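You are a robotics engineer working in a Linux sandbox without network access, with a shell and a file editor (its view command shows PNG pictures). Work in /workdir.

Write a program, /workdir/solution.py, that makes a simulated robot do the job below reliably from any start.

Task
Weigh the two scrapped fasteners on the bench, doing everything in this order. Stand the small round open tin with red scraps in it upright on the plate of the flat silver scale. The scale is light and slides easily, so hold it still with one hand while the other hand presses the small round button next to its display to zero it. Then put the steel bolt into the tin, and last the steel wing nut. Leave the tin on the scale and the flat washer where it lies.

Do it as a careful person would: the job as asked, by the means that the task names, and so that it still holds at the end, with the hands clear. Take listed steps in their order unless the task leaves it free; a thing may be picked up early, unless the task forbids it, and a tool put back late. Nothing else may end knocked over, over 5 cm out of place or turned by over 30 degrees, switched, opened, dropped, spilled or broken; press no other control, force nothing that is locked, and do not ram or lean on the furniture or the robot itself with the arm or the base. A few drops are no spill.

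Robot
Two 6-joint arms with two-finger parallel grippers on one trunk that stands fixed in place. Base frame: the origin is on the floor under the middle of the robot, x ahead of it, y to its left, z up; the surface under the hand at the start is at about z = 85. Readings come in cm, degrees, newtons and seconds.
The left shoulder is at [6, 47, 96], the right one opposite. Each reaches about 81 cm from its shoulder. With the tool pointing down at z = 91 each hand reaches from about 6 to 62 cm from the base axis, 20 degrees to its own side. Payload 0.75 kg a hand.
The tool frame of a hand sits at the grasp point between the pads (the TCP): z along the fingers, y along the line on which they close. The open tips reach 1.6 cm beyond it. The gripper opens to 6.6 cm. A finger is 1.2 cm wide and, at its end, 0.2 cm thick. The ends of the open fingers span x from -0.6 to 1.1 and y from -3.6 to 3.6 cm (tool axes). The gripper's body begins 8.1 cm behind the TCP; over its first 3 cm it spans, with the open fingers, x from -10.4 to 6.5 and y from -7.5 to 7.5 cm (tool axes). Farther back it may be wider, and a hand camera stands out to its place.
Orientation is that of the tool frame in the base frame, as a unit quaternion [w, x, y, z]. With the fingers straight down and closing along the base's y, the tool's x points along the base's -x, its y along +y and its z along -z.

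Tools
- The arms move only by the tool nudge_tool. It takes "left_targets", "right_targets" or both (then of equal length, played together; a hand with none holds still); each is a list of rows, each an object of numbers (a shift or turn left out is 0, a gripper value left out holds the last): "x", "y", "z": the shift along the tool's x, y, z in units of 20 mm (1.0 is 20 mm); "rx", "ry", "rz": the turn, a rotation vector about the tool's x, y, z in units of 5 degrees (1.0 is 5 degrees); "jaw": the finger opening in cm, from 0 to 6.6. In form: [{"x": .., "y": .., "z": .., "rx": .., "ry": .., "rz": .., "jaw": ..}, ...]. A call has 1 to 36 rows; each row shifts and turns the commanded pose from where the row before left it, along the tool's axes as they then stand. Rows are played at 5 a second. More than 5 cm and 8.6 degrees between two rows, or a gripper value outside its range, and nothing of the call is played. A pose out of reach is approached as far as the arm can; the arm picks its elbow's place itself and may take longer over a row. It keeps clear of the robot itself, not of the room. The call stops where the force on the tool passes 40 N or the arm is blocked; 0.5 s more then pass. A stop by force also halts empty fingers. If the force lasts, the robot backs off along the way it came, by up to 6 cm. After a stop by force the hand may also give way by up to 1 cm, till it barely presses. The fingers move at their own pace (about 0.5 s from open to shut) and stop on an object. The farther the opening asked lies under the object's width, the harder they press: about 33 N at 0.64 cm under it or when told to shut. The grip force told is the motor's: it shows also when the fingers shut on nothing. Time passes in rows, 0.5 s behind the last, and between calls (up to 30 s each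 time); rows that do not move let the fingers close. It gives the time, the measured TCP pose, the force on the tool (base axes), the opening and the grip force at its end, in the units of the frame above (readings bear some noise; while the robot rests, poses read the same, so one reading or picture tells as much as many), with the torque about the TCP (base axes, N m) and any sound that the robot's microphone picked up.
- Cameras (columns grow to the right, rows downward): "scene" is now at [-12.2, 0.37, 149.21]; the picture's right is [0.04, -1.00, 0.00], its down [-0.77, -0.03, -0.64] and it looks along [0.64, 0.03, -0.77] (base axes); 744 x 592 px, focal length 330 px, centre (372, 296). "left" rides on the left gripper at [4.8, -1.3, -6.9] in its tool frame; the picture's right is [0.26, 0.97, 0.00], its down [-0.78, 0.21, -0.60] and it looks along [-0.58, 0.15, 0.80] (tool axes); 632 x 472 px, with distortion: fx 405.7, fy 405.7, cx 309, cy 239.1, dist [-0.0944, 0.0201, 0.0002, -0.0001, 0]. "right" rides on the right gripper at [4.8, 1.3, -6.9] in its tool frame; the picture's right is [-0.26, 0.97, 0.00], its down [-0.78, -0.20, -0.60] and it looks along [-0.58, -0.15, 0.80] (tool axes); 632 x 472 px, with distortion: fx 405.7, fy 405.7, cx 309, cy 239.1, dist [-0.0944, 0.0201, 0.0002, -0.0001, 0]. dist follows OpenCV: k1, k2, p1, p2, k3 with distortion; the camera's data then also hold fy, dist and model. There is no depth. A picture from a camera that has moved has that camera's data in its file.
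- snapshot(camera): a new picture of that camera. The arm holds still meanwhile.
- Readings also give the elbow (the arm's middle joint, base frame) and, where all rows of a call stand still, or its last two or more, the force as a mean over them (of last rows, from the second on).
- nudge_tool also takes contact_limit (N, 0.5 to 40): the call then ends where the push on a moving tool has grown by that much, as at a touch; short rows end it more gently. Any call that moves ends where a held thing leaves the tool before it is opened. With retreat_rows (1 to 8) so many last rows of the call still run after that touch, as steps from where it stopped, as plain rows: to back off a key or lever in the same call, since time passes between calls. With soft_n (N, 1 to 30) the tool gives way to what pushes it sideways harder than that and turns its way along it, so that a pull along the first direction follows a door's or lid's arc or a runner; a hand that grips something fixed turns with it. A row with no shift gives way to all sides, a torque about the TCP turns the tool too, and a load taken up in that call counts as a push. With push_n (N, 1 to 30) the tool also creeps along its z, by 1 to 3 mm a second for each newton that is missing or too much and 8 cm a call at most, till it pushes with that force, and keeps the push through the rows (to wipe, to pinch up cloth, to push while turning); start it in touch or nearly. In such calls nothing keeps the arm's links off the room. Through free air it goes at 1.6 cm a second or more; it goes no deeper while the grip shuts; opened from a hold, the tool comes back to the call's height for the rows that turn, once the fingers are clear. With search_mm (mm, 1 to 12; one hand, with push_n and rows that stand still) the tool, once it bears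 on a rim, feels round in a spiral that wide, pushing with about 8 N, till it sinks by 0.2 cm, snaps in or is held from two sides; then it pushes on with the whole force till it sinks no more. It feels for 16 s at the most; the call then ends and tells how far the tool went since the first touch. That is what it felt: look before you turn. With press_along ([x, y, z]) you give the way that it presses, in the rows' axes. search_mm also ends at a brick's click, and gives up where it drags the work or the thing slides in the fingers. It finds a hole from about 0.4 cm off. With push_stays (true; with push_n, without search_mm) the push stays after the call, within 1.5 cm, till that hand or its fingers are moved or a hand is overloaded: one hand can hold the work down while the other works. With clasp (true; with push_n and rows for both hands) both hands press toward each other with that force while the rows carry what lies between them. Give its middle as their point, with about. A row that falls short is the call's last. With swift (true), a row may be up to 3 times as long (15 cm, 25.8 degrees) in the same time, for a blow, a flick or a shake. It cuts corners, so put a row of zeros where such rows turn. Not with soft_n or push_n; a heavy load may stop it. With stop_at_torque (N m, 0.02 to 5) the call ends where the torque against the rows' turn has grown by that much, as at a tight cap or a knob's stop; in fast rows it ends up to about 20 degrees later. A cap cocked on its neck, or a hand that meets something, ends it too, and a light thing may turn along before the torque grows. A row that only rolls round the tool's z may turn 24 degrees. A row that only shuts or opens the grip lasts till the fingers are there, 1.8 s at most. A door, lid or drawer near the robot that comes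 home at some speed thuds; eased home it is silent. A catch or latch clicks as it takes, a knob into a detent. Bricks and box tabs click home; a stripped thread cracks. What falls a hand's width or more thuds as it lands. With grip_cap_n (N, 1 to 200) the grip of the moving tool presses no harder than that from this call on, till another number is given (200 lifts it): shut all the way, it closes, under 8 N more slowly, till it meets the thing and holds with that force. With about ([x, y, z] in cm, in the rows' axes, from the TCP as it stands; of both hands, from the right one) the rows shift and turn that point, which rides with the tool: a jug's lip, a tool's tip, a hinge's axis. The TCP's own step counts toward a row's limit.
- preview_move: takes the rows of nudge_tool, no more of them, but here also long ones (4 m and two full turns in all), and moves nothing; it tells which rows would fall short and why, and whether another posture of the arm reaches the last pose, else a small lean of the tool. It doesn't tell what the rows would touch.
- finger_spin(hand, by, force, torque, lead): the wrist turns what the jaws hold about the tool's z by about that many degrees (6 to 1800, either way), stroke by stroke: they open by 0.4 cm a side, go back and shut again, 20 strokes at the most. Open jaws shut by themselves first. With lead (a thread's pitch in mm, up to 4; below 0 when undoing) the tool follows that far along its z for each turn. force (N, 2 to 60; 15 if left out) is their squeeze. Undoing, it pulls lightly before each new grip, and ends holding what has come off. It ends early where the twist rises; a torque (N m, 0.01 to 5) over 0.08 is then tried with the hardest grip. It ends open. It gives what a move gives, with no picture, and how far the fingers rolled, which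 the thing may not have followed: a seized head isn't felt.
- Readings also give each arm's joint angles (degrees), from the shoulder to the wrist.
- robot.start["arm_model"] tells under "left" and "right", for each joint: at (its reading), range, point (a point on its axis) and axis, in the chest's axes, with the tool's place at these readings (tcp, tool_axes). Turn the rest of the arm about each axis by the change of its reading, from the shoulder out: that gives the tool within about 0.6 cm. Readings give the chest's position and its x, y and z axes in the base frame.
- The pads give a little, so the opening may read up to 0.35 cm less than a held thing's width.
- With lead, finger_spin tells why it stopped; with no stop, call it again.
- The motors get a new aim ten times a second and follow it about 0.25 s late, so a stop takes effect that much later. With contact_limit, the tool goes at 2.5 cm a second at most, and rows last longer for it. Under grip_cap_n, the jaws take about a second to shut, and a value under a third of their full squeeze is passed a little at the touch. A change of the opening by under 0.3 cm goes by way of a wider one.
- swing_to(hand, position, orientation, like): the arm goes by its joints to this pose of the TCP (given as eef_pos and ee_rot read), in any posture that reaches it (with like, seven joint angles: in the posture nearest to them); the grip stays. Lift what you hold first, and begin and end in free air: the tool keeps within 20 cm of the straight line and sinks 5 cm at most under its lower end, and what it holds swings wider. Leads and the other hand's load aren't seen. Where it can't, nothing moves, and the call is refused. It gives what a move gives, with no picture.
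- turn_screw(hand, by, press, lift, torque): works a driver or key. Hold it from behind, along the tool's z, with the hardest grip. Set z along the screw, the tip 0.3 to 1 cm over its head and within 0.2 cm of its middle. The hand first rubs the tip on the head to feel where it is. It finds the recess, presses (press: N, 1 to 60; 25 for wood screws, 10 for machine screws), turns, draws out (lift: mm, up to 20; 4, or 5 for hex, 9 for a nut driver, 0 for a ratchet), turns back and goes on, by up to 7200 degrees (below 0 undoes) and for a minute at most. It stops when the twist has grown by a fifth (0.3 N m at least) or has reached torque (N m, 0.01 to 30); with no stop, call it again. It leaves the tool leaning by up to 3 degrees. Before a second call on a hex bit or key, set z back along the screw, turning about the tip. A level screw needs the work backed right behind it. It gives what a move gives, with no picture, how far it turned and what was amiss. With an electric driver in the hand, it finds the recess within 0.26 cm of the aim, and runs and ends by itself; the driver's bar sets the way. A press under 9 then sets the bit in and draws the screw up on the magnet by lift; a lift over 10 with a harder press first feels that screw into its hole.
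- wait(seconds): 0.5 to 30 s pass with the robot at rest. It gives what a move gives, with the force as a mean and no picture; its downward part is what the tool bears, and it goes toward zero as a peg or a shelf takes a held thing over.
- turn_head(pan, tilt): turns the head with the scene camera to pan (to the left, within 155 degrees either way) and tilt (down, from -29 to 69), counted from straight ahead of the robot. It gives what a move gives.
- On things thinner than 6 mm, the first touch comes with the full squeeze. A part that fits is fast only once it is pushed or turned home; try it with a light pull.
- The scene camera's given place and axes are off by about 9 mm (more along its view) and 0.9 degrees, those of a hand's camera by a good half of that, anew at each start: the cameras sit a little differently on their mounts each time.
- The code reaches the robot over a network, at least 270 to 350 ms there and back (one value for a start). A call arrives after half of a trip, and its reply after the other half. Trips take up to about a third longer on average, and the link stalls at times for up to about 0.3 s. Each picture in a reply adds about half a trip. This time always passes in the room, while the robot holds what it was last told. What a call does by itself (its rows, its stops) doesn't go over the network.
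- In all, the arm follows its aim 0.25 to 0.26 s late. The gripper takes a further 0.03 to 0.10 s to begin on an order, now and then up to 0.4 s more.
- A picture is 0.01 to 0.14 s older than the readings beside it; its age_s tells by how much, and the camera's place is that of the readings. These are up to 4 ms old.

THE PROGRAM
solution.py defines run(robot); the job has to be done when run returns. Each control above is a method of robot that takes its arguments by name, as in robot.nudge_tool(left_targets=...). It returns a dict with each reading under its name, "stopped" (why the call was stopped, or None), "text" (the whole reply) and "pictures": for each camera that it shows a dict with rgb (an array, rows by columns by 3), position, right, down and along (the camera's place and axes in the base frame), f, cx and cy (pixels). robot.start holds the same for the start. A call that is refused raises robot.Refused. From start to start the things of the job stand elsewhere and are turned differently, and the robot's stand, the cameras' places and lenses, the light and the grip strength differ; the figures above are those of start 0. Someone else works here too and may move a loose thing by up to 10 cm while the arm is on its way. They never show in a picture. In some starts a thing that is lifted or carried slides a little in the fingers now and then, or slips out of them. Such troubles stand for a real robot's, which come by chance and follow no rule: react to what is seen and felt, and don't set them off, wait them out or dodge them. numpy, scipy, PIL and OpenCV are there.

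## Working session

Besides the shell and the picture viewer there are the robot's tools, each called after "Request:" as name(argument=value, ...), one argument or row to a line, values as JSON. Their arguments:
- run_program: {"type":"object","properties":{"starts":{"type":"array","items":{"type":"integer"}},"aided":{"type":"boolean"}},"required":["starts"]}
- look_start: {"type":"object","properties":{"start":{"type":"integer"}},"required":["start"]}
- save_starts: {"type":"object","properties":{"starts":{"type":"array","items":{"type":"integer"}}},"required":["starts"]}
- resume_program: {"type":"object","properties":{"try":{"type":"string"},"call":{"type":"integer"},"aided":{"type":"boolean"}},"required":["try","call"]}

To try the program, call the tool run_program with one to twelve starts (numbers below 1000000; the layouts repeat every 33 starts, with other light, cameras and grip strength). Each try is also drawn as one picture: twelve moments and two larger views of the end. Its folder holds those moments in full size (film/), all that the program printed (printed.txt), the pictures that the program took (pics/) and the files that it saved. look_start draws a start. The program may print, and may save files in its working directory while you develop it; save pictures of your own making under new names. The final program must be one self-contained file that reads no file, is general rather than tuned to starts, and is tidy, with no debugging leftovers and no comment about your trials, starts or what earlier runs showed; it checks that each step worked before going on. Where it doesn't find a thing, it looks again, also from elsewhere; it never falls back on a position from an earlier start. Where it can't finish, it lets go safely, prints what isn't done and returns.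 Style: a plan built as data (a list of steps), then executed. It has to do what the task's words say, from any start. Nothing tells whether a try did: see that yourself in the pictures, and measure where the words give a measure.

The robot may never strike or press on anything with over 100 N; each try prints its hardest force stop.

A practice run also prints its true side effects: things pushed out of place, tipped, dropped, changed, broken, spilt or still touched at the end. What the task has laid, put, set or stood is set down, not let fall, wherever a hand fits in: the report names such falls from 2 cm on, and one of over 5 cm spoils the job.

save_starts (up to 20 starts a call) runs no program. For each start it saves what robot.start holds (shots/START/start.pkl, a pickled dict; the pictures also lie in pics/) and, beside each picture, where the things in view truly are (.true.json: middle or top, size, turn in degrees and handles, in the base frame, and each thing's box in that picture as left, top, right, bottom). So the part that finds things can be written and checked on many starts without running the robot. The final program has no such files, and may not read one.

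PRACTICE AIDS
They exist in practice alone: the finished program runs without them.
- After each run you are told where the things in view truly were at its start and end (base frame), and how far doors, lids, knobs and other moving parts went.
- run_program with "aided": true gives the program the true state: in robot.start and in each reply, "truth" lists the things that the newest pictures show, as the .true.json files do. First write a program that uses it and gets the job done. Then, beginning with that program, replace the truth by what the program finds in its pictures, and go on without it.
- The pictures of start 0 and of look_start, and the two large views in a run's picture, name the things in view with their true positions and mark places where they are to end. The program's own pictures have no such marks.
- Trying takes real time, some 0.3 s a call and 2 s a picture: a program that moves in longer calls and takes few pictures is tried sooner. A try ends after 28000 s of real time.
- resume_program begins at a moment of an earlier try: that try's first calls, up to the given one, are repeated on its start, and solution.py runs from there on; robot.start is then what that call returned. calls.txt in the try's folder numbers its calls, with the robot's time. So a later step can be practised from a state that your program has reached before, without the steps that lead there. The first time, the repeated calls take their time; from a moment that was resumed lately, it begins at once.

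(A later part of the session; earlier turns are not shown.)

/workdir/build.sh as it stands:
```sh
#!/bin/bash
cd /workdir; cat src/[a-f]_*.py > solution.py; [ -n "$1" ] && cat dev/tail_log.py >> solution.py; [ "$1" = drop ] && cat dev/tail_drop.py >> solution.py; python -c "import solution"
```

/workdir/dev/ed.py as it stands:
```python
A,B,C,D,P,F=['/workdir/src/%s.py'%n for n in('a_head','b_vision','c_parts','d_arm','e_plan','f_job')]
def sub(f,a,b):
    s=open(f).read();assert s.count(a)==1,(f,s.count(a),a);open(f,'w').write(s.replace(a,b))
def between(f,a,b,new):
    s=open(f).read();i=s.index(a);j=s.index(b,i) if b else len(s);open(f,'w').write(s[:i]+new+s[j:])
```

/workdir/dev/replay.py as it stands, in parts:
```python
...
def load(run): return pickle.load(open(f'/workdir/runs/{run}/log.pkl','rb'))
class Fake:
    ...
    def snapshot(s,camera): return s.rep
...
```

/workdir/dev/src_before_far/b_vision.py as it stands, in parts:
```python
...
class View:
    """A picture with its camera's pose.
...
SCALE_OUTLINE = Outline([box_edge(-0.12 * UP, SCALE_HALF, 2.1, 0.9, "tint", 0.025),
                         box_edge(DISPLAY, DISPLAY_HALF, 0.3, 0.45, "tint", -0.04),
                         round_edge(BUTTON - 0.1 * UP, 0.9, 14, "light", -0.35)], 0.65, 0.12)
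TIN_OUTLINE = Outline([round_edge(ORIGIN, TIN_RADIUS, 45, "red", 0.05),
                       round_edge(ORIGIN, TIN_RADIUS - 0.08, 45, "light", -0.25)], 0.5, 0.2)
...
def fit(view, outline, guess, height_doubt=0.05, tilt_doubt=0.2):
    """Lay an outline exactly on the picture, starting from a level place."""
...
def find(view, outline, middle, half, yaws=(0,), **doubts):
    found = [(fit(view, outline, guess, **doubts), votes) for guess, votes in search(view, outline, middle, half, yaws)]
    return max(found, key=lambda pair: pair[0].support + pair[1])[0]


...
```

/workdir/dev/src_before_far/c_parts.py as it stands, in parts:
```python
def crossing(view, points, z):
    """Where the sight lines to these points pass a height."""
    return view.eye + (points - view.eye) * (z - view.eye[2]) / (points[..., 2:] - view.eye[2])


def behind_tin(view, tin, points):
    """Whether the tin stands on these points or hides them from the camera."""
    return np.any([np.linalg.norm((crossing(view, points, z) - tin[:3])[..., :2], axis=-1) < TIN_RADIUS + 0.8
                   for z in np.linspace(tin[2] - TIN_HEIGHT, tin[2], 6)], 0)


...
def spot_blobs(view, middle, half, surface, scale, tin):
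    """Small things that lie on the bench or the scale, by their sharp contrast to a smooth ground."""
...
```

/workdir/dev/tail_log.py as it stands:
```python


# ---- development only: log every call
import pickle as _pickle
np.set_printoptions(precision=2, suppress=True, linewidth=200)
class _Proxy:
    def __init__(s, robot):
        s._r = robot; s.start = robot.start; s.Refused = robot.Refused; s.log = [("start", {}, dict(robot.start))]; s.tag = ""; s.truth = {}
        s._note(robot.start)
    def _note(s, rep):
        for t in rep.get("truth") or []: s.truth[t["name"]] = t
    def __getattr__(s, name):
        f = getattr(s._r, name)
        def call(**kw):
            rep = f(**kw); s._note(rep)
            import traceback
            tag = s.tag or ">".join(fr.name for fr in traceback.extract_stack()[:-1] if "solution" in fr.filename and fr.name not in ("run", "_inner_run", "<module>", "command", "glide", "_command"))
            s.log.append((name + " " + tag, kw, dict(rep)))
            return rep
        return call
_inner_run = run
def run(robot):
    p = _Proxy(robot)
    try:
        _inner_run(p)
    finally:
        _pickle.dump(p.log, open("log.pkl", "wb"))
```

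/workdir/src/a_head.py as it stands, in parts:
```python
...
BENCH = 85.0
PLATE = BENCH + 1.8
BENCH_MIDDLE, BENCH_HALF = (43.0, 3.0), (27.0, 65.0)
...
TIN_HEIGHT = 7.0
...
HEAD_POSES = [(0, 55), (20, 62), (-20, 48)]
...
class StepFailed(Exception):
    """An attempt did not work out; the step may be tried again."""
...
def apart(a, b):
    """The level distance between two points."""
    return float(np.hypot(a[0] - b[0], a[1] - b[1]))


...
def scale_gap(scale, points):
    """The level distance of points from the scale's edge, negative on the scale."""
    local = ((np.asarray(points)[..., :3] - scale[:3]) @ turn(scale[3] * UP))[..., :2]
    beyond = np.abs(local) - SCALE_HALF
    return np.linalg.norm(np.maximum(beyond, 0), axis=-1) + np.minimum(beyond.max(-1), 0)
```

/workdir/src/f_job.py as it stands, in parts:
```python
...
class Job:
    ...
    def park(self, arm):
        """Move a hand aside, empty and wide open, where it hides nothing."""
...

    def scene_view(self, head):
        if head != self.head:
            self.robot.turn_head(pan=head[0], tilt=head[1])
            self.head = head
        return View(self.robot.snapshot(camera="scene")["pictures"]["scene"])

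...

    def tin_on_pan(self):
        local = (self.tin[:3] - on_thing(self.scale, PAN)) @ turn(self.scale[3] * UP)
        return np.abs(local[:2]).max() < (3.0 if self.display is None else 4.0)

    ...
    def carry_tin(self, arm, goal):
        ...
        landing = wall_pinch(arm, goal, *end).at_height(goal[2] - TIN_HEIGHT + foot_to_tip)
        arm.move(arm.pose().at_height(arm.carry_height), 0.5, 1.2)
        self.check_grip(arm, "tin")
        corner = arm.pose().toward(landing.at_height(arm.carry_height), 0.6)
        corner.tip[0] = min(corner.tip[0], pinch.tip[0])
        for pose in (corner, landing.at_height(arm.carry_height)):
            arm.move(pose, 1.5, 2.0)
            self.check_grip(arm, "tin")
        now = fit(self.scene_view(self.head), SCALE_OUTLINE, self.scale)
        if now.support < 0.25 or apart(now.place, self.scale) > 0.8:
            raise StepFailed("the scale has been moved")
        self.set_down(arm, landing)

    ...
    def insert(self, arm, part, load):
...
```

```bash
cd /workdir && python - <<'E'
import sys;sys.path.insert(0,'dev')
from ed import *
between(F,"    def scene_view(self, head):","    def tin_on_pan(self):",'''    def turn_head(self, head):
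        if head != self.head:
            self.robot.turn_head(pan=head[0], tilt=head[1])
            self.head = head

    def scene_view(self):
        return View(self.robot.snapshot(camera="scene")["pictures"]["scene"])

    def survey(self, heads=HEAD_POSES):
        """Find the scale and the tin with the scene camera, turning the head until they show clearly."""
        for arm in self.arms:
            self.park(arm)
        looks = {}
        for head in heads:
            self.turn_head(head)
            looks[head] = read_scene(self.scene_view())
            if looks[head].support > 0.75:
                break
        head = max(looks, key=lambda head: looks[head].support)
        if looks[head].support < 0.6:
            raise StepFailed("the scale or the upright tin can't be seen")
        self.turn_head(head)
        self.scene, self.scale, self.tin, _ = looks[head]

    def check_scale_unmoved(self):
        view = self.scene_view()
        view.eye = self.scene.eye
        now = fit(view, SCALE_OUTLINE, self.scale)
        if now.support < 0.25 or apart(now.place, self.scale) > 0.8:
            raise StepFailed("the scale has been moved")

''')
sub(F,'''        now = fit(self.scene_view(self.head), SCALE_OUTLINE, self.scale)
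        if now.support < 0.25 or apart(now.place, self.scale) > 0.8:
            raise StepFailed("the scale has been moved")
''','''        self.check_scale_unmoved()
''')
sub(C,'''def behind_tin(''','''Scene = namedtuple("Scene", "view scale tin support")


def read_scene(view):
    """The scale and the tin in a scene view. The scale's size also corrects the camera's place along its view."""
    scale = find(view, SCALE_OUTLINE, (*BENCH_MIDDLE, PLATE), BENCH_HALF, range(-90, 91, 6), height_doubt=2.0)
    shift = view.axes[:, 2] * (PLATE - scale.place[2]) / view.axes[2, 2]
    view.eye, place = view.eye + shift, scale.place + np.r_[shift, 0]
    tin = find(view, TIN_OUTLINE, (*BENCH_MIDDLE, PLATE + TIN_HEIGHT), BENCH_HALF, height_doubt=3.0)
    on_plate, on_bench = (crossing(view, tin.place[:3], z + TIN_HEIGHT) for z in (PLATE, BENCH))
    return Scene(view, place, np.r_[on_plate if scale_gap(place, on_plate) < -2 else on_bench, 0],
                 tin.support if scale.support > 0.45 else 0.0)


def behind_tin(''')
E
head -12 src/c_parts.py; ./build.sh
cat > dev/t_scene8.py <<'E'
import sys,json,os,re;sys.path.insert(0,'/workdir/dev')
from replay import *
from multiprocessing import Pool
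def pic(f):
    p=json.load(open(f[:-4]+'.json'));p['rgb']=cv2.imread(f)[...,::-1].copy();return p
def truth(s):
    j=json.load(open(f'shots/{s%33}/pics/000_scene.true.json'));L=j if isinstance(j,list) else j.get('things',j)
    return {t['name']:t for t in L}
def one(d):
    f=sorted(glob.glob(d+'/pics/*_scene.png'))[1];s=int(d.split('start')[1]);T=truth(s);out=[s]
    for new in (0,1):
        v=View(pic(f))
        if new: v,sc,tin,sup=read_scene(v)
        else:
            sc=find(v,SCALE_OUTLINE,(*BENCH_MIDDLE,PLATE),BENCH_HALF,range(-90,91,6)).place
            t=find(v,TIN_OUTLINE,(*BENCH_MIDDLE,PLATE+TIN_HEIGHT),BENCH_HALF,height_doubt=3.0);sup=t.support;tin=np.r_[crossing(v,t.place[:3],92.),0]
        off=sc[:2]-T['check scale']['centre'][:2]
        B=[b for b in spot_blobs(v,BENCH_MIDDLE,BENCH_HALF,BENCH,sc,tin) if b.width>1.5 and b.length<9]
        e=[min([np.linalg.norm(b.place[:2]-off-T[n]['centre'][:2]) for b in B],default=99) if n in T else np.nan for n in('bolt','wing nut')]
        out.append((sup,np.linalg.norm(off),np.linalg.norm(tin[:2]-off-T['scrap tin']['centre'][:2]) if 'scrap tin' in T else np.nan,*e,len(B)))
    return out
if __name__=='__main__':
    ds={d.split('start')[1]:d for d in sorted(glob.glob('runs/0[1-9]*_start*')) if not 21<=int(d[5:8])<=25 and not 15<=int(d[5:8])<=17}
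    R=Pool(2).map(one,list(ds.values()),1)
    for i in(1,2):
        A=np.array([r[i] for r in R]);print(len(A),'cols sup,off,tin,bolt,nut,n\n',np.nanpercentile(A,[0,5,50,95,100],axis=0))
    for r in R:
        if max(r[2][2:5])>2 or max(r[1][2:5])>3 or r[2][0]<.75: print(r[0],np.array(r[1]),np.array(r[2]))
E
export OMP_NUM_THREADS=1 OPENBLAS_NUM_THREADS=1; time timeout 570 python dev/t_scene8.py
```

```text
def crossing(view, points, z):
    """Where the sight lines to these points pass a height."""
    return view.eye + (points - view.eye) * (z - view.eye[2]) / (points[..., 2:] - view.eye[2])


Scene = namedtuple("Scene", "view scale tin support")


def read_scene(view):
    """The scale and the tin in a scene view. The scale's size also corrects the camera's place along its view."""
    scale = find(view, SCALE_OUTLINE, (*BENCH_MIDDLE, PLATE), BENCH_HALF, range(-90, 91, 6), height_doubt=2.0)
    shift = view.axes[:, 2] * (PLATE - scale.place[2]) / view.axes[2, 2]
99 cols sup,off,tin,bolt,nut,n
 [[0.64 0.1  0.07 0.04 0.1  2.  ]
 [0.81 0.39 0.14 0.13 0.13 2.  ]
 [0.93 1.28 0.59 0.53 0.55 3.  ]
 [0.99 2.7  1.52 1.23 1.47 3.  ]
 [1.   3.49 3.23 2.3  1.8  4.  ]]
99 cols sup,off,tin,bolt,nut,n
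 [[0.63 0.1  0.05 0.06 0.01 2.  ]
 [0.81 0.33 0.12 0.13 0.1  2.  ]
 [0.94 1.23 0.42 0.4  0.45 3.  ]
 [0.99 2.58 0.86 1.09 0.92 3.  ]
 [1.   3.32 1.28 1.56 1.34 4.  ]]
195 [0.76 1.42 0.71 0.54 1.02 3.  ] [0.73 1.52 0.85 0.34 0.85 3.  ]
228 [0.64 2.58 0.66 1.09 0.58 3.  ] [0.63 2.51 0.45 0.18 0.37 4.  ]
294 [0.69 3.49 1.52 2.3  1.57 3.  ] [0.72 3.15 0.56 1.19 0.8  3.  ]
1001 [0.97 2.03 3.23 0.95 1.8  3.  ] [0.97 1.49 0.36 0.7  0.04 3.  ]
real	1m16.965s
user	2m26.845s
sys	0m2.966s
```

```bash
cd /workdir && ./build.sh && awk 'length>120' solution.py | head; wc -l solution.py; python -m pyflakes solution.py 2>&1 | head; ls runs | tail -5
```

```text
1278 solution.py
python3.13: No module named pyflakes
034_start1006
034_start1007
034_start1008
034_start1009
034_start1010
```

```bash
cd /workdir && cat src/a_head.py src/b_vision.py
```

```text
"""Weigh a bolt and a wing nut in a tin on a bench scale, with two arms.

The scene camera finds the things roughly and the hand cameras place them
exactly. Each hand camera is calibrated on its own fingertips, and each arm on
the level top of the scale. Lengths are in cm and angles in degrees.
"""
import itertools
from collections import namedtuple

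import cv2
import numpy as np
from scipy.ndimage import map_coordinates
from scipy.optimize import least_squares
from scipy.spatial.transform import Rotation

# The bench and the things. A place is (x, y, z, yaw); the scale's own x runs from its
# display to its far end, and its origin is the middle of its top.
BENCH = 85.0
PLATE = BENCH + 1.8
BENCH_MIDDLE, BENCH_HALF = (43.0, 3.0), (27.0, 65.0)
SCALE_HALF = np.array([11.0, 8.5])
PAN = (1.8, 0.0, 0.0)
DISPLAY, DISPLAY_HALF = (-8.6, 0.0, 0.0), (1.21, 3.0)
BUTTON = (-8.6, -5.5, 0.3)
HOLD_SPOT = (-8.4, 5.8, 0.0)
TIN_RADIUS = 4.4
TIN_HEIGHT = 7.0
PART_HEIGHT = 0.8
LOOK_HEIGHT = PLATE + TIN_HEIGHT + 3.2
SAFE_HEIGHT = LOOK_HEIGHT + 2.0

# The arms, and the hand in its tool frame.
UPPER_ARM, FOREARM, WRIST = 30.58, 30.0, 19.97
MAX_SPAN, MIN_REACH, MAX_REACH, MAX_ROLL = 59.5, 20.0, 71.0, 140.0
MAX_FRICTION = 12.0
TIP = np.array([0.2, 0.0, 1.6])
WIDE_OPEN = 6.6
DOWN = np.diag([-1.0, 1.0, -1.0])
UP = np.array([0.0, 0.0, 1.0])

# How things are handled.
PINCH_JAW, PINCH_DEPTH, TIN_TAPER, MAX_TIN_LEAN = 3.4, 3.3, 4.0, 33
TIN_SQUEEZE, FULL_SQUEEZE = 9.0, 200.0
PART_JAW, NARROW_JAW, RELEASE_JAW = 3.8, 2.3, 1.7
DEEPEST, SHALLOWEST, RELAY_COST = 5.2, 1.2, 11.0
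HEAD_POSES = [(0, 55), (20, 62), (-20, 48)]
ATTEMPTS = 5


class StepFailed(Exception):
    """An attempt did not work out; the step may be tried again."""


def turn(vector):
    """The rotation matrix of a rotation vector."""
    return Rotation.from_rotvec(vector, degrees=True).as_matrix()


def rotation_vector(matrix):
    return Rotation.from_matrix(matrix).as_rotvec(degrees=True)


def heading(angle):
    """The level unit vector at this angle from the x axis."""
    return np.array([np.cos(np.radians(angle)), np.sin(np.radians(angle)), 0.0])


def bearing(vector):
    return np.degrees(np.arctan2(vector[1], vector[0]))


def wrap(angle, period=360.0):
    return (angle + period / 2) % period - period / 2


def apart(a, b):
    """The level distance between two points."""
    return float(np.hypot(a[0] - b[0], a[1] - b[1]))


def on_thing(place, local):
    """Points given in a thing's own frame, in the base frame."""
    return place[:3] + np.asarray(local) @ turn(place[3] * UP).T


def scale_gap(scale, points):
    """The level distance of points from the scale's edge, negative on the scale."""
    local = ((np.asarray(points)[..., :3] - scale[:3]) @ turn(scale[3] * UP))[..., :2]
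    beyond = np.abs(local) - SCALE_HALF
    return np.linalg.norm(np.maximum(beyond, 0), axis=-1) + np.minimum(beyond.max(-1), 0)


# ---------------------------------------------------------------- pictures

def camera_axes(picture):
    axes = np.array([picture["right"], picture["down"], picture["along"]], float).T
    return Rotation.from_matrix(axes).as_matrix()


def blur(image, sigma):
    return cv2.GaussianBlur(image.astype(np.float32), (0, 0), sigma)


def masked_blur(image, mask, sigma):
    return blur(np.where(mask, image, 0), sigma) / (blur(mask, sigma) + 1e-6)


def disc(radius):
    size = 2 * max(1, int(round(radius))) + 1
    return cv2.getStructuringElement(cv2.MORPH_ELLIPSE, (size, size))


def morph(mask, operation, radius):
    return cv2.morphologyEx(mask.astype(np.uint8), operation, disc(radius)) > 0


def read_off(image, pixels, outside=np.nan):
    return map_coordinates(image, [pixels[..., 1], pixels[..., 0]], order=1, cval=outside)


def level_grid(middle, half, step):
    """Points on a level plane, indexed by x and then y."""
    xs, ys = (m + step * np.arange(-int(h / step), int(h / step) + 1) for m, h in zip(middle, half))
    return np.stack(np.meshgrid(xs, ys, [middle[2]], indexing="ij"), -1)[:, :, 0]


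class View:
    """A picture with its camera's pose.

    Its channels are log brightness and two log colour ratios, which shadows hardly
    change: tint is high on steel and low on the greenish bench and display, and red
    is high inside the tin.
    """

    def __init__(self, picture):
        self.axes, self.eye = camera_axes(picture), np.array(picture["position"], float)
        self.focal = np.array([picture["f"], picture.get("fy", picture["f"])])
        self.centre = np.array([picture["cx"], picture["cy"]])
        self.k1, self.k2 = picture.get("dist", (0.0, 0.0))[:2]
        self.grey = picture["rgb"].astype(np.float32).mean(2)
        red, green, blue = np.moveaxis(np.log(blur(picture["rgb"], 1.0) + 10), 2, 0)
        self.channels = {"light": np.log(blur(self.grey, 0.6) + 10),
                         "tint": (red + blue) / 2 - green, "red": red - green}
        self.hidden = np.zeros(self.grey.shape, np.float32)
        self.tool = None

    def hide(self, pixels, margin):
        """Mark the convex hull of these pixels as covered."""
        hull = cv2.convexHull(np.clip(pixels, -5000, 5000).astype(np.int32))
        cv2.fillConvexPoly(self.hidden, hull, 1.0)
        cv2.polylines(self.hidden, [hull], True, 1.0, 2 * margin)

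    def project(self, points, axes=None, eye=None):
        local = (points - (self.eye if eye is None else eye)) @ (self.axes if axes is None else axes)
        flat = local[..., :2] / np.maximum(local[..., 2:], 0.5)
        r2 = np.minimum((flat ** 2).sum(-1, keepdims=True), 1.5)
        return flat * (1 + self.k1 * r2 + self.k2 * r2 ** 2) * self.focal + self.centre

    def sample(self, channel, points):
        """A channel's values at points in the room; NaN where they can't be seen."""
        pixels = self.project(points)
        values = read_off(self.channels[channel], pixels)
        return np.where(read_off(self.hidden, pixels, 1.0) > 0, np.nan, values)

    def pixel_size(self, point):
        return np.linalg.norm(point[:3] - self.eye) / self.focal[0]


# A stretch of a thing's outline: the channel falls by about `contrast` going outward.
Edge = namedtuple("Edge", "points normals channel contrast")
Outline = namedtuple("Outline", "edges grain slack")
Sighting = namedtuple("Sighting", "place tilt spread support")


def round_edge(middle, radius, count, channel, contrast):
    normals = np.array([heading(a) for a in np.arange(count) * 360 / count])
    return Edge(middle + radius * normals, normals, channel, contrast)


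def box_edge(middle, half, corner, spacing, channel, contrast):
    points, normals = [], []
    for axis, sign in itertools.product((0, 1), (-1, 1)):
        normal, along, run = sign * np.eye(3)[axis], np.eye(3)[1 - axis], half[1 - axis] - corner
        for offset in np.linspace(-run, run, int(2 * run / spacing) + 2):
            points.append(middle + half[axis] * normal + offset * along)
            normals.append(normal)
    return Edge(np.array(points), np.array(normals), channel, contrast)


ORIGIN = np.zeros(3)
SCALE_OUTLINE = Outline([box_edge(-0.12 * UP, SCALE_HALF, 2.1, 0.9, "tint", 0.025),
                         box_edge(DISPLAY, DISPLAY_HALF, 0.3, 0.45, "tint", -0.04),
                         round_edge(BUTTON - 0.1 * UP, 0.9, 14, "light", -0.35)], 0.65, 0.12)
TIN_OUTLINE = Outline([round_edge(ORIGIN, TIN_RADIUS, 45, "red", 0.05),
                       round_edge(ORIGIN, TIN_RADIUS - 0.08, 45, "light", -0.25)], 0.5, 0.2)
BOLT_OUTLINE = Outline([box_edge(ORIGIN, (2.9, 0.32), 0.2, 0.15, "tint", 0.03)], 0.3, 0.14)
NUT_OUTLINE = Outline([round_edge(ORIGIN, 0.38, 14, "light", -0.8),
                       round_edge(ORIGIN, 0.66, 14, "tint", 0.025)], 0.16, 0.12)


def search(view, outline, middle, half, yaws):
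    """The level places within `half` of `middle` where most of the outline shows, with their share of votes."""
    step = outline.grain / 2
    pad = int(max(np.linalg.norm(edge.points, axis=1).max() for edge in outline.edges) / step) + 4
    grid = level_grid(middle, np.add(half, pad * step), step)
    rows, columns = np.array(grid.shape[:2]) - 2 * pad
    maps = [(view.sample(edge.channel, grid) / edge.contrast).astype(np.float32) for edge in outline.edges]
    tallies = np.zeros((len(yaws), rows, columns), np.float32)
    for yaw, votes in zip(yaws, tallies):
        for edge, image in zip(outline.edges, maps):
            inner, outer = (np.rint((edge.points / step + d * edge.normals) @ turn(yaw * UP).T).astype(int) + pad
                            for d in (-2, 2))
            for (i, j, _), (k, m, _) in zip(inner, outer):
                fall = image[i:i + rows, j:j + columns] - image[k:k + rows, m:m + columns]
                votes += cv2.patchNaNs(np.clip(fall, -0.5, 1) - 0.3, 0)
    best = blur(tallies.max(0), 1.0) / sum(len(edge.points) for edge in outline.edges)
    for _ in range(3):
        i, j = np.unravel_index(best.argmax(), best.shape)
        yield np.r_[grid[i + pad, j + pad], yaws[tallies[:, i, j].argmax()]], best[i, j]
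        cv2.circle(best, (int(j), int(i)), 4, -np.inf, -1)


def trace(view, edge, axes, origin, reach):
    """Near an edge's expected place, the sight lines to where it shows (NaN where it doesn't)."""
    step = view.pixel_size(origin) / 2
    offsets = step * np.arange(-int(reach / step) - 4, int(reach / step) + 5)
    sideways = np.cross(UP, edge.normals)
    line = edge.points[:, None] + offsets[:, None] * edge.normals[:, None]
    profile = np.mean([view.sample(edge.channel, origin + (line + d * sideways[:, None]) @ axes.T)
                       for d in (-0.12, 0.0, 0.12)], 0) / edge.contrast
    fall = np.nan_to_num(profile[:, :-8] - profile[:, 8:], nan=-1)
    rays = origin + line[np.arange(len(line)), fall.argmax(1) + 4] @ axes.T - view.eye
    rays[fall.max(1) < 0.35] = np.nan
    return rays


def fit(view, outline, guess, height_doubt=0.05, tilt_doubt=0.2):
    """Lay an outline exactly on the picture, starting from a level place."""
    points = np.concatenate([edge.points for edge in outline.edges])
    normals = np.concatenate([edge.normals for edge in outline.edges])
    pixel = view.pixel_size(guess)

    def axes_of(state):
        return turn([state[4], state[5], 0]) @ turn(state[3] * UP)

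    def misses(state, rays, seen):
        eye, rays = (view.eye - state[:3]) @ axes_of(state), rays[seen] @ axes_of(state)
        hits = eye + rays * ((points[seen, 2] - eye[2]) / rays[:, 2])[:, None]
        return ((hits - points[seen]) * normals[seen]).sum(1) / pixel

    state = start = np.r_[guess, 0.0, 0.0]
    doubt = np.array([3.0, 3.0, height_doubt, 20.0, tilt_doubt, tilt_doubt])
    for reach in np.maximum(outline.grain * np.array([1.8, 1.2, 0.75, 0.45]), 3 * pixel):
        rays = np.concatenate([trace(view, edge, axes_of(state), state[:3], reach) for edge in outline.edges])
        seen = np.isfinite(rays[:, 0])
        for _ in range(3):
            weights = 0.5 / np.sqrt(1 + (3 * misses(state, rays, seen) * pixel / reach) ** 2)
            result = least_squares(lambda s: np.r_[misses(s, rays, seen) * weights, (s - start) / doubt], state)
            state = result.x
    found = (np.abs(misses(state, rays, seen)) < max(1.5, outline.slack / pixel)).sum()
    in_view = np.isfinite(view.sample("light", state[:3] + points @ axes_of(state).T)).sum()
    support = found / max(in_view, min(40, 0.5 * len(points)))
    return Sighting(state[:4], state[4:], np.linalg.inv(result.jac.T @ result.jac), support)


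def find(view, outline, middle, half, yaws=(0,), **doubts):
    found = [(fit(view, outline, guess, **doubts), votes) for guess, votes in search(view, outline, middle, half, yaws)]
    return max(found, key=lambda pair: pair[0].support + pair[1])[0]


def find_scale_near(view, place):
    return find(view, SCALE_OUTLINE, place, (2.5, 2.5), place[3] + np.arange(-6, 7, 3), height_doubt=0.3)
```

```bash
cd /workdir && cat src/c_parts.py src/d_arm.py
```

```text
def crossing(view, points, z):
    """Where the sight lines to these points pass a height."""
    return view.eye + (points - view.eye) * (z - view.eye[2]) / (points[..., 2:] - view.eye[2])


Scene = namedtuple("Scene", "view scale tin support")


def read_scene(view):
    """The scale and the tin in a scene view. The scale's size also corrects the camera's place along its view."""
    scale = find(view, SCALE_OUTLINE, (*BENCH_MIDDLE, PLATE), BENCH_HALF, range(-90, 91, 6), height_doubt=2.0)
    shift = view.axes[:, 2] * (PLATE - scale.place[2]) / view.axes[2, 2]
    view.eye, place = view.eye + shift, scale.place + np.r_[shift, 0]
    tin = find(view, TIN_OUTLINE, (*BENCH_MIDDLE, PLATE + TIN_HEIGHT), BENCH_HALF, height_doubt=3.0)
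    on_plate, on_bench = (crossing(view, tin.place[:3], z + TIN_HEIGHT) for z in (PLATE, BENCH))
    return Scene(view, place, np.r_[on_plate if scale_gap(place, on_plate) < -2 else on_bench, 0],
                 tin.support if scale.support > 0.45 else 0.0)


def behind_tin(view, tin, points):
    """Whether the tin stands on these points or hides them from the camera."""
    return np.any([np.linalg.norm((crossing(view, points, z) - tin[:3])[..., :2], axis=-1) < TIN_RADIUS + 0.8
                   for z in np.linspace(tin[2] - TIN_HEIGHT, tin[2], 6)], 0)


def patches(mask):
    count, labels = cv2.connectedComponents(mask.astype(np.uint8))
    return (labels == label for label in range(1, count))


def open_bench(view, grid, step, scale, tin):
    """Where on a level grid the bench shows, with the small things on it."""
    light, tint = view.sample("light", grid), view.sample("tint", grid)
    behind_scale = np.minimum(*(scale_gap(scale, crossing(view, grid, z)) for z in (BENCH, PLATE))) < 1.0
    covered = np.isnan(light) | behind_tin(view, tin, grid) | behind_scale
    if covered.mean() > 0.9:
        return np.zeros_like(covered)
    tint = masked_blur(tint, ~covered, 0.5 / step)
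    bright = ~covered & (light > np.percentile(light[~covered], 85) - 0.5)
    bench = morph(bright & (np.abs(tint - np.percentile(tint[bright], 30)) < 0.016), cv2.MORPH_OPEN, 1.0 / step)
    outline = np.zeros(bench.shape, np.uint8)
    large = [patch for patch in patches(bench | behind_scale) if patch.sum() * step ** 2 > 15]
    if large:
        cv2.fillConvexPoly(outline, cv2.convexHull(cv2.findNonZero(np.any(large, 0).astype(np.uint8))), 1)
    free = morph(outline, cv2.MORPH_ERODE, 5 + 0.5 / step) & ~covered
    for patch in patches(morph(free & ~bench, cv2.MORPH_OPEN, 0.8 / step)):
        if np.ptp(grid[patch], axis=0).max() > 9:
            free &= ~morph(patch, cv2.MORPH_DILATE, 1.2 / step)
    return free


def open_plate(view, grid, step, scale, tin):
    """Where on a level grid the bare top of the scale shows."""
    local = (crossing(view, grid, PLATE) - scale[:3]) @ turn(scale[3] * UP)
    controls = (local[..., 0] < -6.9) & (local[..., 1] < 3.5) & (local[..., 1] > -7.0)
    return (np.isfinite(view.sample("light", grid)) & (scale_gap(scale, crossing(view, grid, PLATE)) < -0.7)
            & ~controls & ~behind_tin(view, tin, grid))


Blob = namedtuple("Blob", "place length width shade contrast")


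def spot_blobs(view, middle, half, surface, scale, tin):
    """Small things that lie on the bench or the scale, by their sharp contrast to a smooth ground."""
    middle = np.r_[middle[:2], surface + PART_HEIGHT]
    grain = max(0.15, 1.6 * view.pixel_size(middle))
    step = grain / 2.5
    grid = level_grid(middle, half, step)
    free = (open_bench if surface == BENCH else open_plate)(view, grid, step, scale, tin)
    light = view.sample("light", grid)
    ripple = np.where(free, light - masked_blur(light, free, 2.5), 0)
    detail = np.sqrt(blur(ripple ** 2, 1.7))
    blobs = []
    for patch in patches(morph(free & (detail > 0.03), cv2.MORPH_CLOSE, 0.4 / step)):
        contrast = detail[patch].max()
        core = patch & (detail > min(0.35 * contrast, 0.05))
        if contrast > 0.06 and core.sum() * step ** 2 > 0.8:
            points = grid[core][:, :2]
            axes = np.linalg.eigh(np.cov(points.T))[1]
            low, high = np.percentile(points @ axes, [0.5, 99.5], axis=0)
            ground = np.median(light[morph(patch, cv2.MORPH_DILATE, 1.0 / step) & free])
            place = np.r_[axes @ (low + high) / 2, middle[2], bearing(axes[:, 1])]
            blobs.append(Blob(place, *(high - low)[::-1], np.nanmean(light[core]) - ground, contrast))
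    return blobs


Part = namedtuple("Part", "name outline yaws support lengths half_size twists thickest")
BOLT = Part("bolt", BOLT_OUTLINE, range(0, 180, 5), 0.58, (4.8, 7.5), (2.9, 0.8, 1.7), (0,), 1.3)
WING_NUT = Part("wing nut", NUT_OUTLINE, (0,), 0.72, (2.0, 4.8), (1.9, 0.6, 1.9), (0, -15, 15, -30, 30), 2.2)


def find_part(view, part, near, surface, scale, tin, tumbled):
    """A fastener's place in a close view. One that has tumbled may lie in any way, so its size has to do."""
    faintest, longest = (0.12, part.lengths[1]) if surface == BENCH else (0.25, 9.0)
    blobs = [blob for blob in spot_blobs(view, near, (10, 10), surface, scale, tin) if blob.width > 1.1]
    blobs.sort(key=lambda blob: apart(blob.place, near))
    for blob in blobs:
        sighting = find(view, part.outline, blob.place, [part.half_size[0]] * 2, part.yaws)
        plain = surface == BENCH and blob.length > part.lengths[0]
        if sighting.support > (part.support if plain else 0.75):
            return np.r_[sighting.place[:3], (sighting if part is BOLT else blob).place[3]]
    for blob in blobs if tumbled else ():
        washer = surface == BENCH and blob.length < 3.1 and blob.width > 0.75 * blob.length
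        if part.lengths[0] < blob.length < longest and blob.contrast > faintest and not washer:
            return blob.place
    return None


Text = namedtuple("Text", "glare ink")
TEXT_GRID = level_grid(DISPLAY, np.subtract(DISPLAY_HALF, 0.2), 0.04)
TEXT_BAND = np.s_[7:-7, 10:-10]


def read_display(view, scale):
    """The dark strokes on the display, straightened, and how much glare spoils them."""
    light = blur(view.sample("light", on_thing(scale, TEXT_GRID)), 1.0)
    ground = cv2.morphologyEx(light, cv2.MORPH_CLOSE, disc(14))[TEXT_BAND]
    depth = ground - light[TEXT_BAND]
    if np.isnan(light).any() or depth.max() < 0.1:
        return Text(np.inf, None)
    ink = depth / np.maximum(blur(cv2.dilate(depth, disc(9)), 4.0), 0.3 * depth.max())
    return Text(np.ptp(ground) / depth.max(), ink)


def shows_zero(ink):
    """Whether the text is as short as one digit and the unit."""
    return np.abs(TEXT_GRID[TEXT_BAND][0, ink.mean(0) > 0.35, 1]).max(initial=0) < 1.75


def same_text(ink, other):
    return cv2.matchTemplate(blur(ink, 1.5), blur(other, 1.5)[4:-4, 4:-4], cv2.TM_CCOEFF_NORMED).max() > 0.8


# ---------------------------------------------------------------- the hands

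class Pose:
    """Where the fingertips are, how the hand is turned, and which way it leans from straight down."""

    def __init__(self, tip, yaw=0.0, lean=(0.0, 0.0)):
        self.tip, self.yaw, self.lean = np.array(tip[:3], float), yaw, np.array(lean[:2], float)
        self.axes = turn([self.lean[1], -self.lean[0], 0]) @ turn(yaw * UP) @ DOWN

    def shifted(self, shift):
        return Pose(self.tip + shift, self.yaw, self.lean)

    def at_height(self, z):
        return self.shifted((z - self.tip[2]) * UP)

    def drawn_back(self, distance):
        return self.shifted(-distance * self.axes[:, 2])

    def toward(self, goal, share):
        return Pose(*(a + share * (b - a) for a, b in
                      ((self.tip, goal.tip), (self.yaw, goal.yaw), (self.lean, goal.lean))))

    def locate(self, local):
        """Points given in the tool frame, in the base frame."""
        return self.tip + (local - TIP) @ self.axes.T


def finger_edge(side, x_end, outer, back, jaw):
    """Points on one of the four edges of a tapered finger, `back` behind its end."""
    x = 0.705 + 0.205 * back if x_end > 0 else -0.275 - 0.357 * back
    y = jaw / 2 + (0.213 + 0.424 * back if outer else 0.098 * back)
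    return np.column_stack([x, side * y, TIP[2] - back])


def finger_shape(side, jaw, length):
    back = np.linspace(0, length, int(length / 0.5) + 1)
    return np.concatenate([finger_edge(side, x_end, outer, back, jaw) for x_end in (-1, 1) for outer in (0, 1)])


def box_points(*spans):
    return np.array(list(itertools.product(*(np.linspace(a, b, int((b - a) / 2.5) + 2) for a, b in spans))))


def carriage_shape(side, jaw):
    return box_points((-3.4, 2.6), (jaw / 2, jaw / 2 + 3.6), (-8.1, -4.2)) * [1, side, 1]


def hand_shape(jaw):
    """Points all over the fingers, the camera and the front of the gripper's body."""
    return np.concatenate([finger_shape(-1, jaw, 8.0), finger_shape(1, jaw, 8.0),
                           box_points((3.3, 6.5), (-3.0, 3.0), (-8.1, -5.8)),
                           box_points((-10.4, 6.5), (-7.5, 7.5), (-11.1, -8.1))])


def finger_silhouette():
    """Points along the open fingers' outline as the hand camera sees it: (points, tangents, inward)."""
    back, pieces = np.linspace(0.3, 3.0, 14), []
    for side in (-1, 1):
        corners = [finger_edge(side, x_end, 0, np.zeros(1), WIDE_OPEN)[0] for x_end in (-1, 1)]
        for points, inward in ((finger_edge(side, -1, 0, back, WIDE_OPEN), (1, 0, 0)),
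                               (finger_edge(side, 1, 1, back, WIDE_OPEN), (-1, 0, 0)),
                               (np.linspace(*corners, 10)[1:-1], (0, 0, -1))):
            pieces.append([points, np.gradient(points, axis=0), np.tile(inward, (len(points), 1))])
    return (np.concatenate(piece) for piece in zip(*pieces))


def calibrate_mount(views, axes, eye):
    """The hand camera's true pose in the tool frame, from pictures of the wide open fingers."""
    points, tangents, inward = finger_silhouette()
    project = views[0].project
    grey = np.mean([view.grey for view in views], 0)

    def outline(state):
        return project(points, turn(state[3:]) @ axes, eye + state[:3])

    pixels = project(points, axes, eye)
    along = project(points + 0.05 * tangents, axes, eye) - pixels
    normals = along[:, ::-1] * [-1, 1] / np.linalg.norm(along, axis=1, keepdims=True)
    normals *= np.sign(((pixels - project(points + 0.01 * inward, axes, eye)) * normals).sum(1, keepdims=True))

    shift = np.zeros(3)
    for step, counts, width in ((0.2, (10, 10, 22), 7), (0.07, (5, 5, 8), 4)):
        shifts = shift + step * np.array(list(itertools.product(*(range(-n, n + 1) for n in counts)))) @ axes.T
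        light = np.log(blur(grey, 0.4 * width) + 15)
        pixels = project(points, axes, (eye + shifts)[:, None])
        rise = read_off(light, pixels + width * normals) - read_off(light, pixels - width * normals)
        shift = shifts[np.nan_to_num(np.clip(rise, -0.5, 1)).mean(1).argmax()]
    state = np.r_[shift, 0, 0, 0]
    for reach in (6, 3):
        line = outline(state)[:, None] + np.arange(-reach, reach, 0.25)[:, None] * normals[:, None]
        profile = read_off(blur(grey, 0.8), line, 0.0)
        rise = profile[:, 4:] - profile[:, :-4]
        edge, seen = line[np.arange(len(line)), rise.argmax(1) + 2], rise.max(1) > 8
        state = least_squares(lambda s: np.r_[((outline(s) - edge) * normals).sum(1) * seen, s[:3] / 0.6, s[3:] / 0.3],
                              state, loss="soft_l1").x
    found = seen & (np.abs(((outline(state) - edge) * normals).sum(1)) < 1.5)
    in_view = np.isfinite(read_off(grey, outline(state)))
    return turn(state[3:]) @ axes, eye + state[:3], found.sum() / max(in_view.sum(), 0.6 * len(points))


class Arm:
    """One arm. All its poses are true ones: the readings, corrected by its estimated joint offsets."""

    def __init__(self, robot, readings, side):
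        self.robot, self.readings, self.side = robot, readings, side
        self.shoulder = np.add(readings["arm_model"][side]["point"][1], readings["chest position"])
        axes, tcp = self.read_tool()
        first = View(readings["pictures"][side])
        self.mount = self.told_mount = (axes.T @ first.axes, (first.eye - tcp) @ axes)
        self.finger_views = [first]
        self.calibrated = False
        self.offsets, self.spread = np.zeros(9), np.diag([2.0] * 6 + [0.3] * 3) ** 2
        self.scene_offset = np.zeros(4)
        self.picked_at = self.carry_height = None
        self.stops = 0

    def read(self, name):
        return self.readings[f"{self.side}_{name}"]

    def read_tool(self):
        return Rotation.from_quat(np.roll(self.read("ee_rot"), -1)).as_matrix(), np.array(self.read("eef_pos"), float)

    def error_model(self, axes, tcp):
        """How the tool's place and turn follow from six joint offsets and a shift of the whole arm."""
        wrist = tcp - WRIST * axes[:, 2]
        span = min(np.linalg.norm(wrist - self.shoulder), UPPER_ARM + FOREARM - 0.01)
        outward = (wrist - self.shoulder) / np.linalg.norm(wrist - self.shoulder)
        hinge = heading(bearing(outward) + 90)
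        along = (span ** 2 + UPPER_ARM ** 2 - FOREARM ** 2) / (2 * span)
        elbow = self.shoulder + along * outward + np.sqrt(UPPER_ARM ** 2 - along ** 2) * np.cross(outward, hinge)
        joints = np.array([UP, hinge, hinge, wrist - elbow, np.cross(wrist - elbow, axes[:, 2]), axes[:, 2]])
        joints /= np.linalg.norm(joints, axis=1, keepdims=True)
        levers = tcp - np.array([self.shoulder, self.shoulder, elbow, wrist, wrist, wrist])
        return np.block([[np.radians(np.cross(joints, levers)).T, np.eye(3)], [joints.T, np.zeros((3, 3))]])

    def corrected(self, axes, tcp):
        error = self.error_model(axes, tcp) @ self.offsets
        return turn(error[3:]) @ axes, tcp + error[:3]

    def pose(self):
        axes, tcp = self.corrected(*self.read_tool())
        lean = heading(bearing(axes[:, 2])) * np.degrees(np.arccos(np.clip(-axes[2, 2], -1, 1)))
        upright = turn([-lean[1], lean[0], 0]) @ axes
        return self.posed(tcp + axes @ TIP, bearing(-upright[:, 0]), lean)

    def azimuth(self, point):
        return bearing(point[:3] - self.shoulder)

    def posed(self, tip, yaw, lean):
        """A pose whose yaw is counted the way the wrist has to roll to it."""
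        return Pose(tip, self.azimuth(tip) + wrap(yaw - self.azimuth(tip)), lean)

    def overreach(self, pose):
        """By how much a pose lies beyond the arm's level reach."""
        wrist = pose.locate(-WRIST * UP)
        return apart(wrist, self.shoulder) - np.sqrt(MAX_SPAN ** 2 - (wrist[2] - self.shoulder[2]) ** 2)

    def elbow_bend(self, pose):
        span = np.linalg.norm(pose.locate(-WRIST * UP) - self.shoulder)
        return 2 * np.degrees(np.arccos(min(span / (UPPER_ARM + FOREARM), 1)))

    def reaches(self, pose, spare=0.0):
        return (self.overreach(pose) <= -spare and apart(pose.tip, self.shoulder) > MIN_REACH
                and abs(pose.yaw - self.azimuth(pose.tip)) < MAX_ROLL)

    def within_reach(self, pose):
        return pose.shifted(-max(self.overreach(pose), 0) * heading(self.azimuth(pose.locate(-WRIST * UP))))

    def swung_up(self, pose, rise):
        """A pose raised by the shoulder alone, so that the joints' friction can't make the fingertips stray."""
        swing = np.degrees(rise / apart(pose.tip, self.shoulder))
        return Pose(pose.tip + rise * UP, pose.yaw, pose.lean + swing * heading(self.azimuth(pose.tip))[:2])

    # Moving

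    def command(self, rows, stops_allowed=0, **options):
        """Play rows. At full stretch, where friction alone reads near the force limit, two stops in a row may pass."""
        self.readings.pop("heard", None)
        self.readings.update(self.robot.nudge_tool(**{f"{self.side}_targets": rows}, **options))
        self.stops = self.stops + 1 if self.readings["stopped"] else 0
        if self.stops > (2 if self.overreach(self.pose()) > -4.0 else stops_allowed):
            self.stops = 0
            raise StepFailed(f"the {self.side} arm was stopped: {self.readings['stopped']}")

    def glide(self, goal, pace):
        """One call's stretch of the straight way to a pose, slow where the elbow is nearly straight.

        Returns True if it was the last stretch.
        """
        start = self.pose()

        def along(shares):
            return [start] + [self.within_reach(start.toward(goal, share)) for share in shares[1:]]

        shares = np.linspace(0, 1, 21)
        bends = np.minimum([self.elbow_bend(pose) for pose in along(shares)], 42)
        angle = abs(goal.yaw - start.yaw) + np.linalg.norm(goal.lean - start.lean)
        even = max(np.linalg.norm(goal.tip - start.tip), angle / 2.4, 0.01) / pace / 20
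        rows_needed = np.r_[0, np.cumsum(np.maximum(even, np.abs(np.diff(bends)) / 1.6))]
        count = int(rows_needed[-1]) + 1
        path = along(np.interp(np.linspace(0, rows_needed[-1], count + 1)[:17], rows_needed, shares))
        rows = []
        for a, b in zip(path, path[1:]):
            shift, twist = (b.locate(np.zeros(3)) - a.locate(np.zeros(3))) @ a.axes, rotation_vector(a.axes.T @ b.axes)
            rows.append(dict(zip(("x", "y", "z", "rx", "ry", "rz"), np.r_[shift / 2, twist / 5].tolist())))
        self.command(rows)
        return count == len(rows)

    def move(self, goal, tolerance=0.8, pace=3.0):
        """Go to a pose and make up for what friction holds the soft joints back.

        A hand on its way down is never raised again, so that the friction keeps its direction.
        """
        goal = self.within_reach(goal)
        sinking, corrections = goal.tip[2] < self.pose().tip[2] + 0.3, 0
        for _ in range(12):
            now = self.pose()
            aim = goal.at_height(now.tip[2]) if sinking and 0 < goal.tip[2] - now.tip[2] < 0.8 else goal
            turned = np.linalg.norm(rotation_vector(now.axes.T @ aim.axes))
            if apart(aim.tip, now.tip) < tolerance and abs(aim.tip - now.tip)[2] < max(tolerance, 0.3) and turned < 3:
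                return
            if corrections == 4:
                break
            corrections += self.glide(aim, pace)
        if np.linalg.norm((goal.tip - self.pose().tip) * (1, 1, 0.5)) > tolerance + 0.8:
            raise StepFailed(f"the {self.side} hand didn't get where it was sent")

    def travel(self, goal, height, tolerance=0.8, pace=3.0):
        """Go to a pose by a way that is no lower than `height`."""
        now = self.pose()
        if now.tip[2] < height - 0.8:
            self.move(now.at_height(height), pace=pace)
        if goal.tip[2] < height:
            self.move(goal.at_height(height), 2.0, pace)
        self.move(goal, tolerance, pace)

    def lower(self, above, goal):
        """Ease down the line from one pose to another. Returns how far short a touch has stopped the hand."""
        for _ in range(12):
            before = self.pose().tip[2]
            if before < goal.tip[2] + 0.3:
                break
            share = (above.tip[2] - before + 1.6) / (above.tip[2] - goal.tip[2])
            self.glide(above.toward(goal, np.clip(share, 0, 1)), 1.0)
            if before - self.pose().tip[2] < 0.4 and self.read("contact_force")[2] > MAX_FRICTION:
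                break
        return self.pose().tip[2] - goal.tip[2]

    def touch_down(self, height, force, leeway=2.0, **options):
        """Creep down to a surface that the fingertips should meet at `height`; returns by how much they missed it."""
        downward = (self.read_tool()[0].T @ -UP).tolist()
        for count in range(10):
            before = self.pose().tip[2]
            self.command([{}] * 6, push_n=force, press_along=downward, **options)
            now = self.pose().tip[2]
            if (count and before - now < 0.08) or now < height - leeway or self.readings.get("heard") == "click":
                break
        return now - height

    def land(self, at, force, tolerance=0.2, **options):
        """Aim from just above a pose, then come down until something bears the hand; returns as touch_down does."""
        above = at.shifted(2.2 * UP)
        self.move(above, tolerance, 1.5)
        self.lower(above, at.shifted(0.7 * UP))
        return self.touch_down(at.tip[2], force, **options)

    def set_jaw(self, opening, **options):
        """Open or shut the fingers, a second time if a knock has halted them."""
        if abs(opening - self.read("finger_gap")) > 0.15:
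            self.command([{"jaw": opening}], stops_allowed=1, **options)
            if self.stops:
                self.command([{"jaw": opening}], **options)

    def holds(self):
        return self.picked_at is not None and self.read("finger_gap") > 0.08

    # Looking

    def viewpoint(self, target, distance, yaw=None):
        """The most upright pose, high above everything, that shows a point just off the fingertips."""
        yaw = self.azimuth(target) if yaw is None else yaw
        sight = np.array([-0.41, -0.07 * np.sign(self.told_mount[1][1]), 0.91])
        for lean in range(0, 45, 5):
            pose = self.posed(target[:3], yaw, lean * heading(self.azimuth(target)))
            pose = pose.shifted(target[:3] - pose.locate(self.mount[1] + distance * sight))
            ray = pose.axes @ sight
            pose = pose.shifted(ray * max(LOOK_HEIGHT - pose.tip[2], 0) / min(ray[2], -0.3))
            if self.overreach(pose) < -2.0:
                break
        return pose

    def look(self):
        view = View(self.robot.snapshot(camera=self.side)["pictures"][self.side])
        axes = view.axes @ self.told_mount[0].T
        view.tool = (axes, view.eye - axes @ self.told_mount[1])
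        jaw = self.read("finger_gap")
        if not self.calibrated and jaw > WIDE_OPEN - 0.15:
            self.finger_views.append(view)
            *self.mount, support = calibrate_mount(self.finger_views, *self.told_mount)
            self.calibrated = support > 0.7
        for side in (-1, 1):
            for shape in (finger_shape(side, jaw, 6.5), carriage_shape(side, jaw)):
                view.hide(view.project(shape, *self.mount), 5)
        return self.place_camera(view)

    def place_camera(self, view):
        axes, tcp = self.corrected(*view.tool)
        view.axes, view.eye = axes @ self.mount[0], tcp + axes @ self.mount[1]
        return view

    def learn(self, view, sighting, height):
        """Refine the joint offsets by a sighting of something level at a known height (a Kalman step).

        Returns the thing's place as it follows from the new offsets.
        """
        model = self.error_model(*view.tool)
        lever = sighting.place[:3] - view.tool[1]
        observed = np.vstack([model[2] + np.radians(np.cross(model[3:].T, lever))[:, 2], model[3:5]])
        noise = sighting.spread[np.ix_((2, 4, 5), (2, 4, 5))] + np.diag([0.1, 0.25, 0.25]) ** 2
        self.spread += np.diag([0.1] * 6 + [0.05] * 3) ** 2
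        gain = self.spread @ observed.T @ np.linalg.inv(observed @ self.spread @ observed.T + noise)
        self.offsets += gain @ np.r_[height - sighting.place[2], -sighting.tilt]
        self.spread -= gain @ observed @ self.spread
        middle, direction = np.array([sighting.place[:3] - view.eye, heading(sighting.place[3])]) @ view.axes
        self.place_camera(view)
        return np.r_[(view.eye + view.axes @ middle)[:2], height, bearing(view.axes @ direction)]
```

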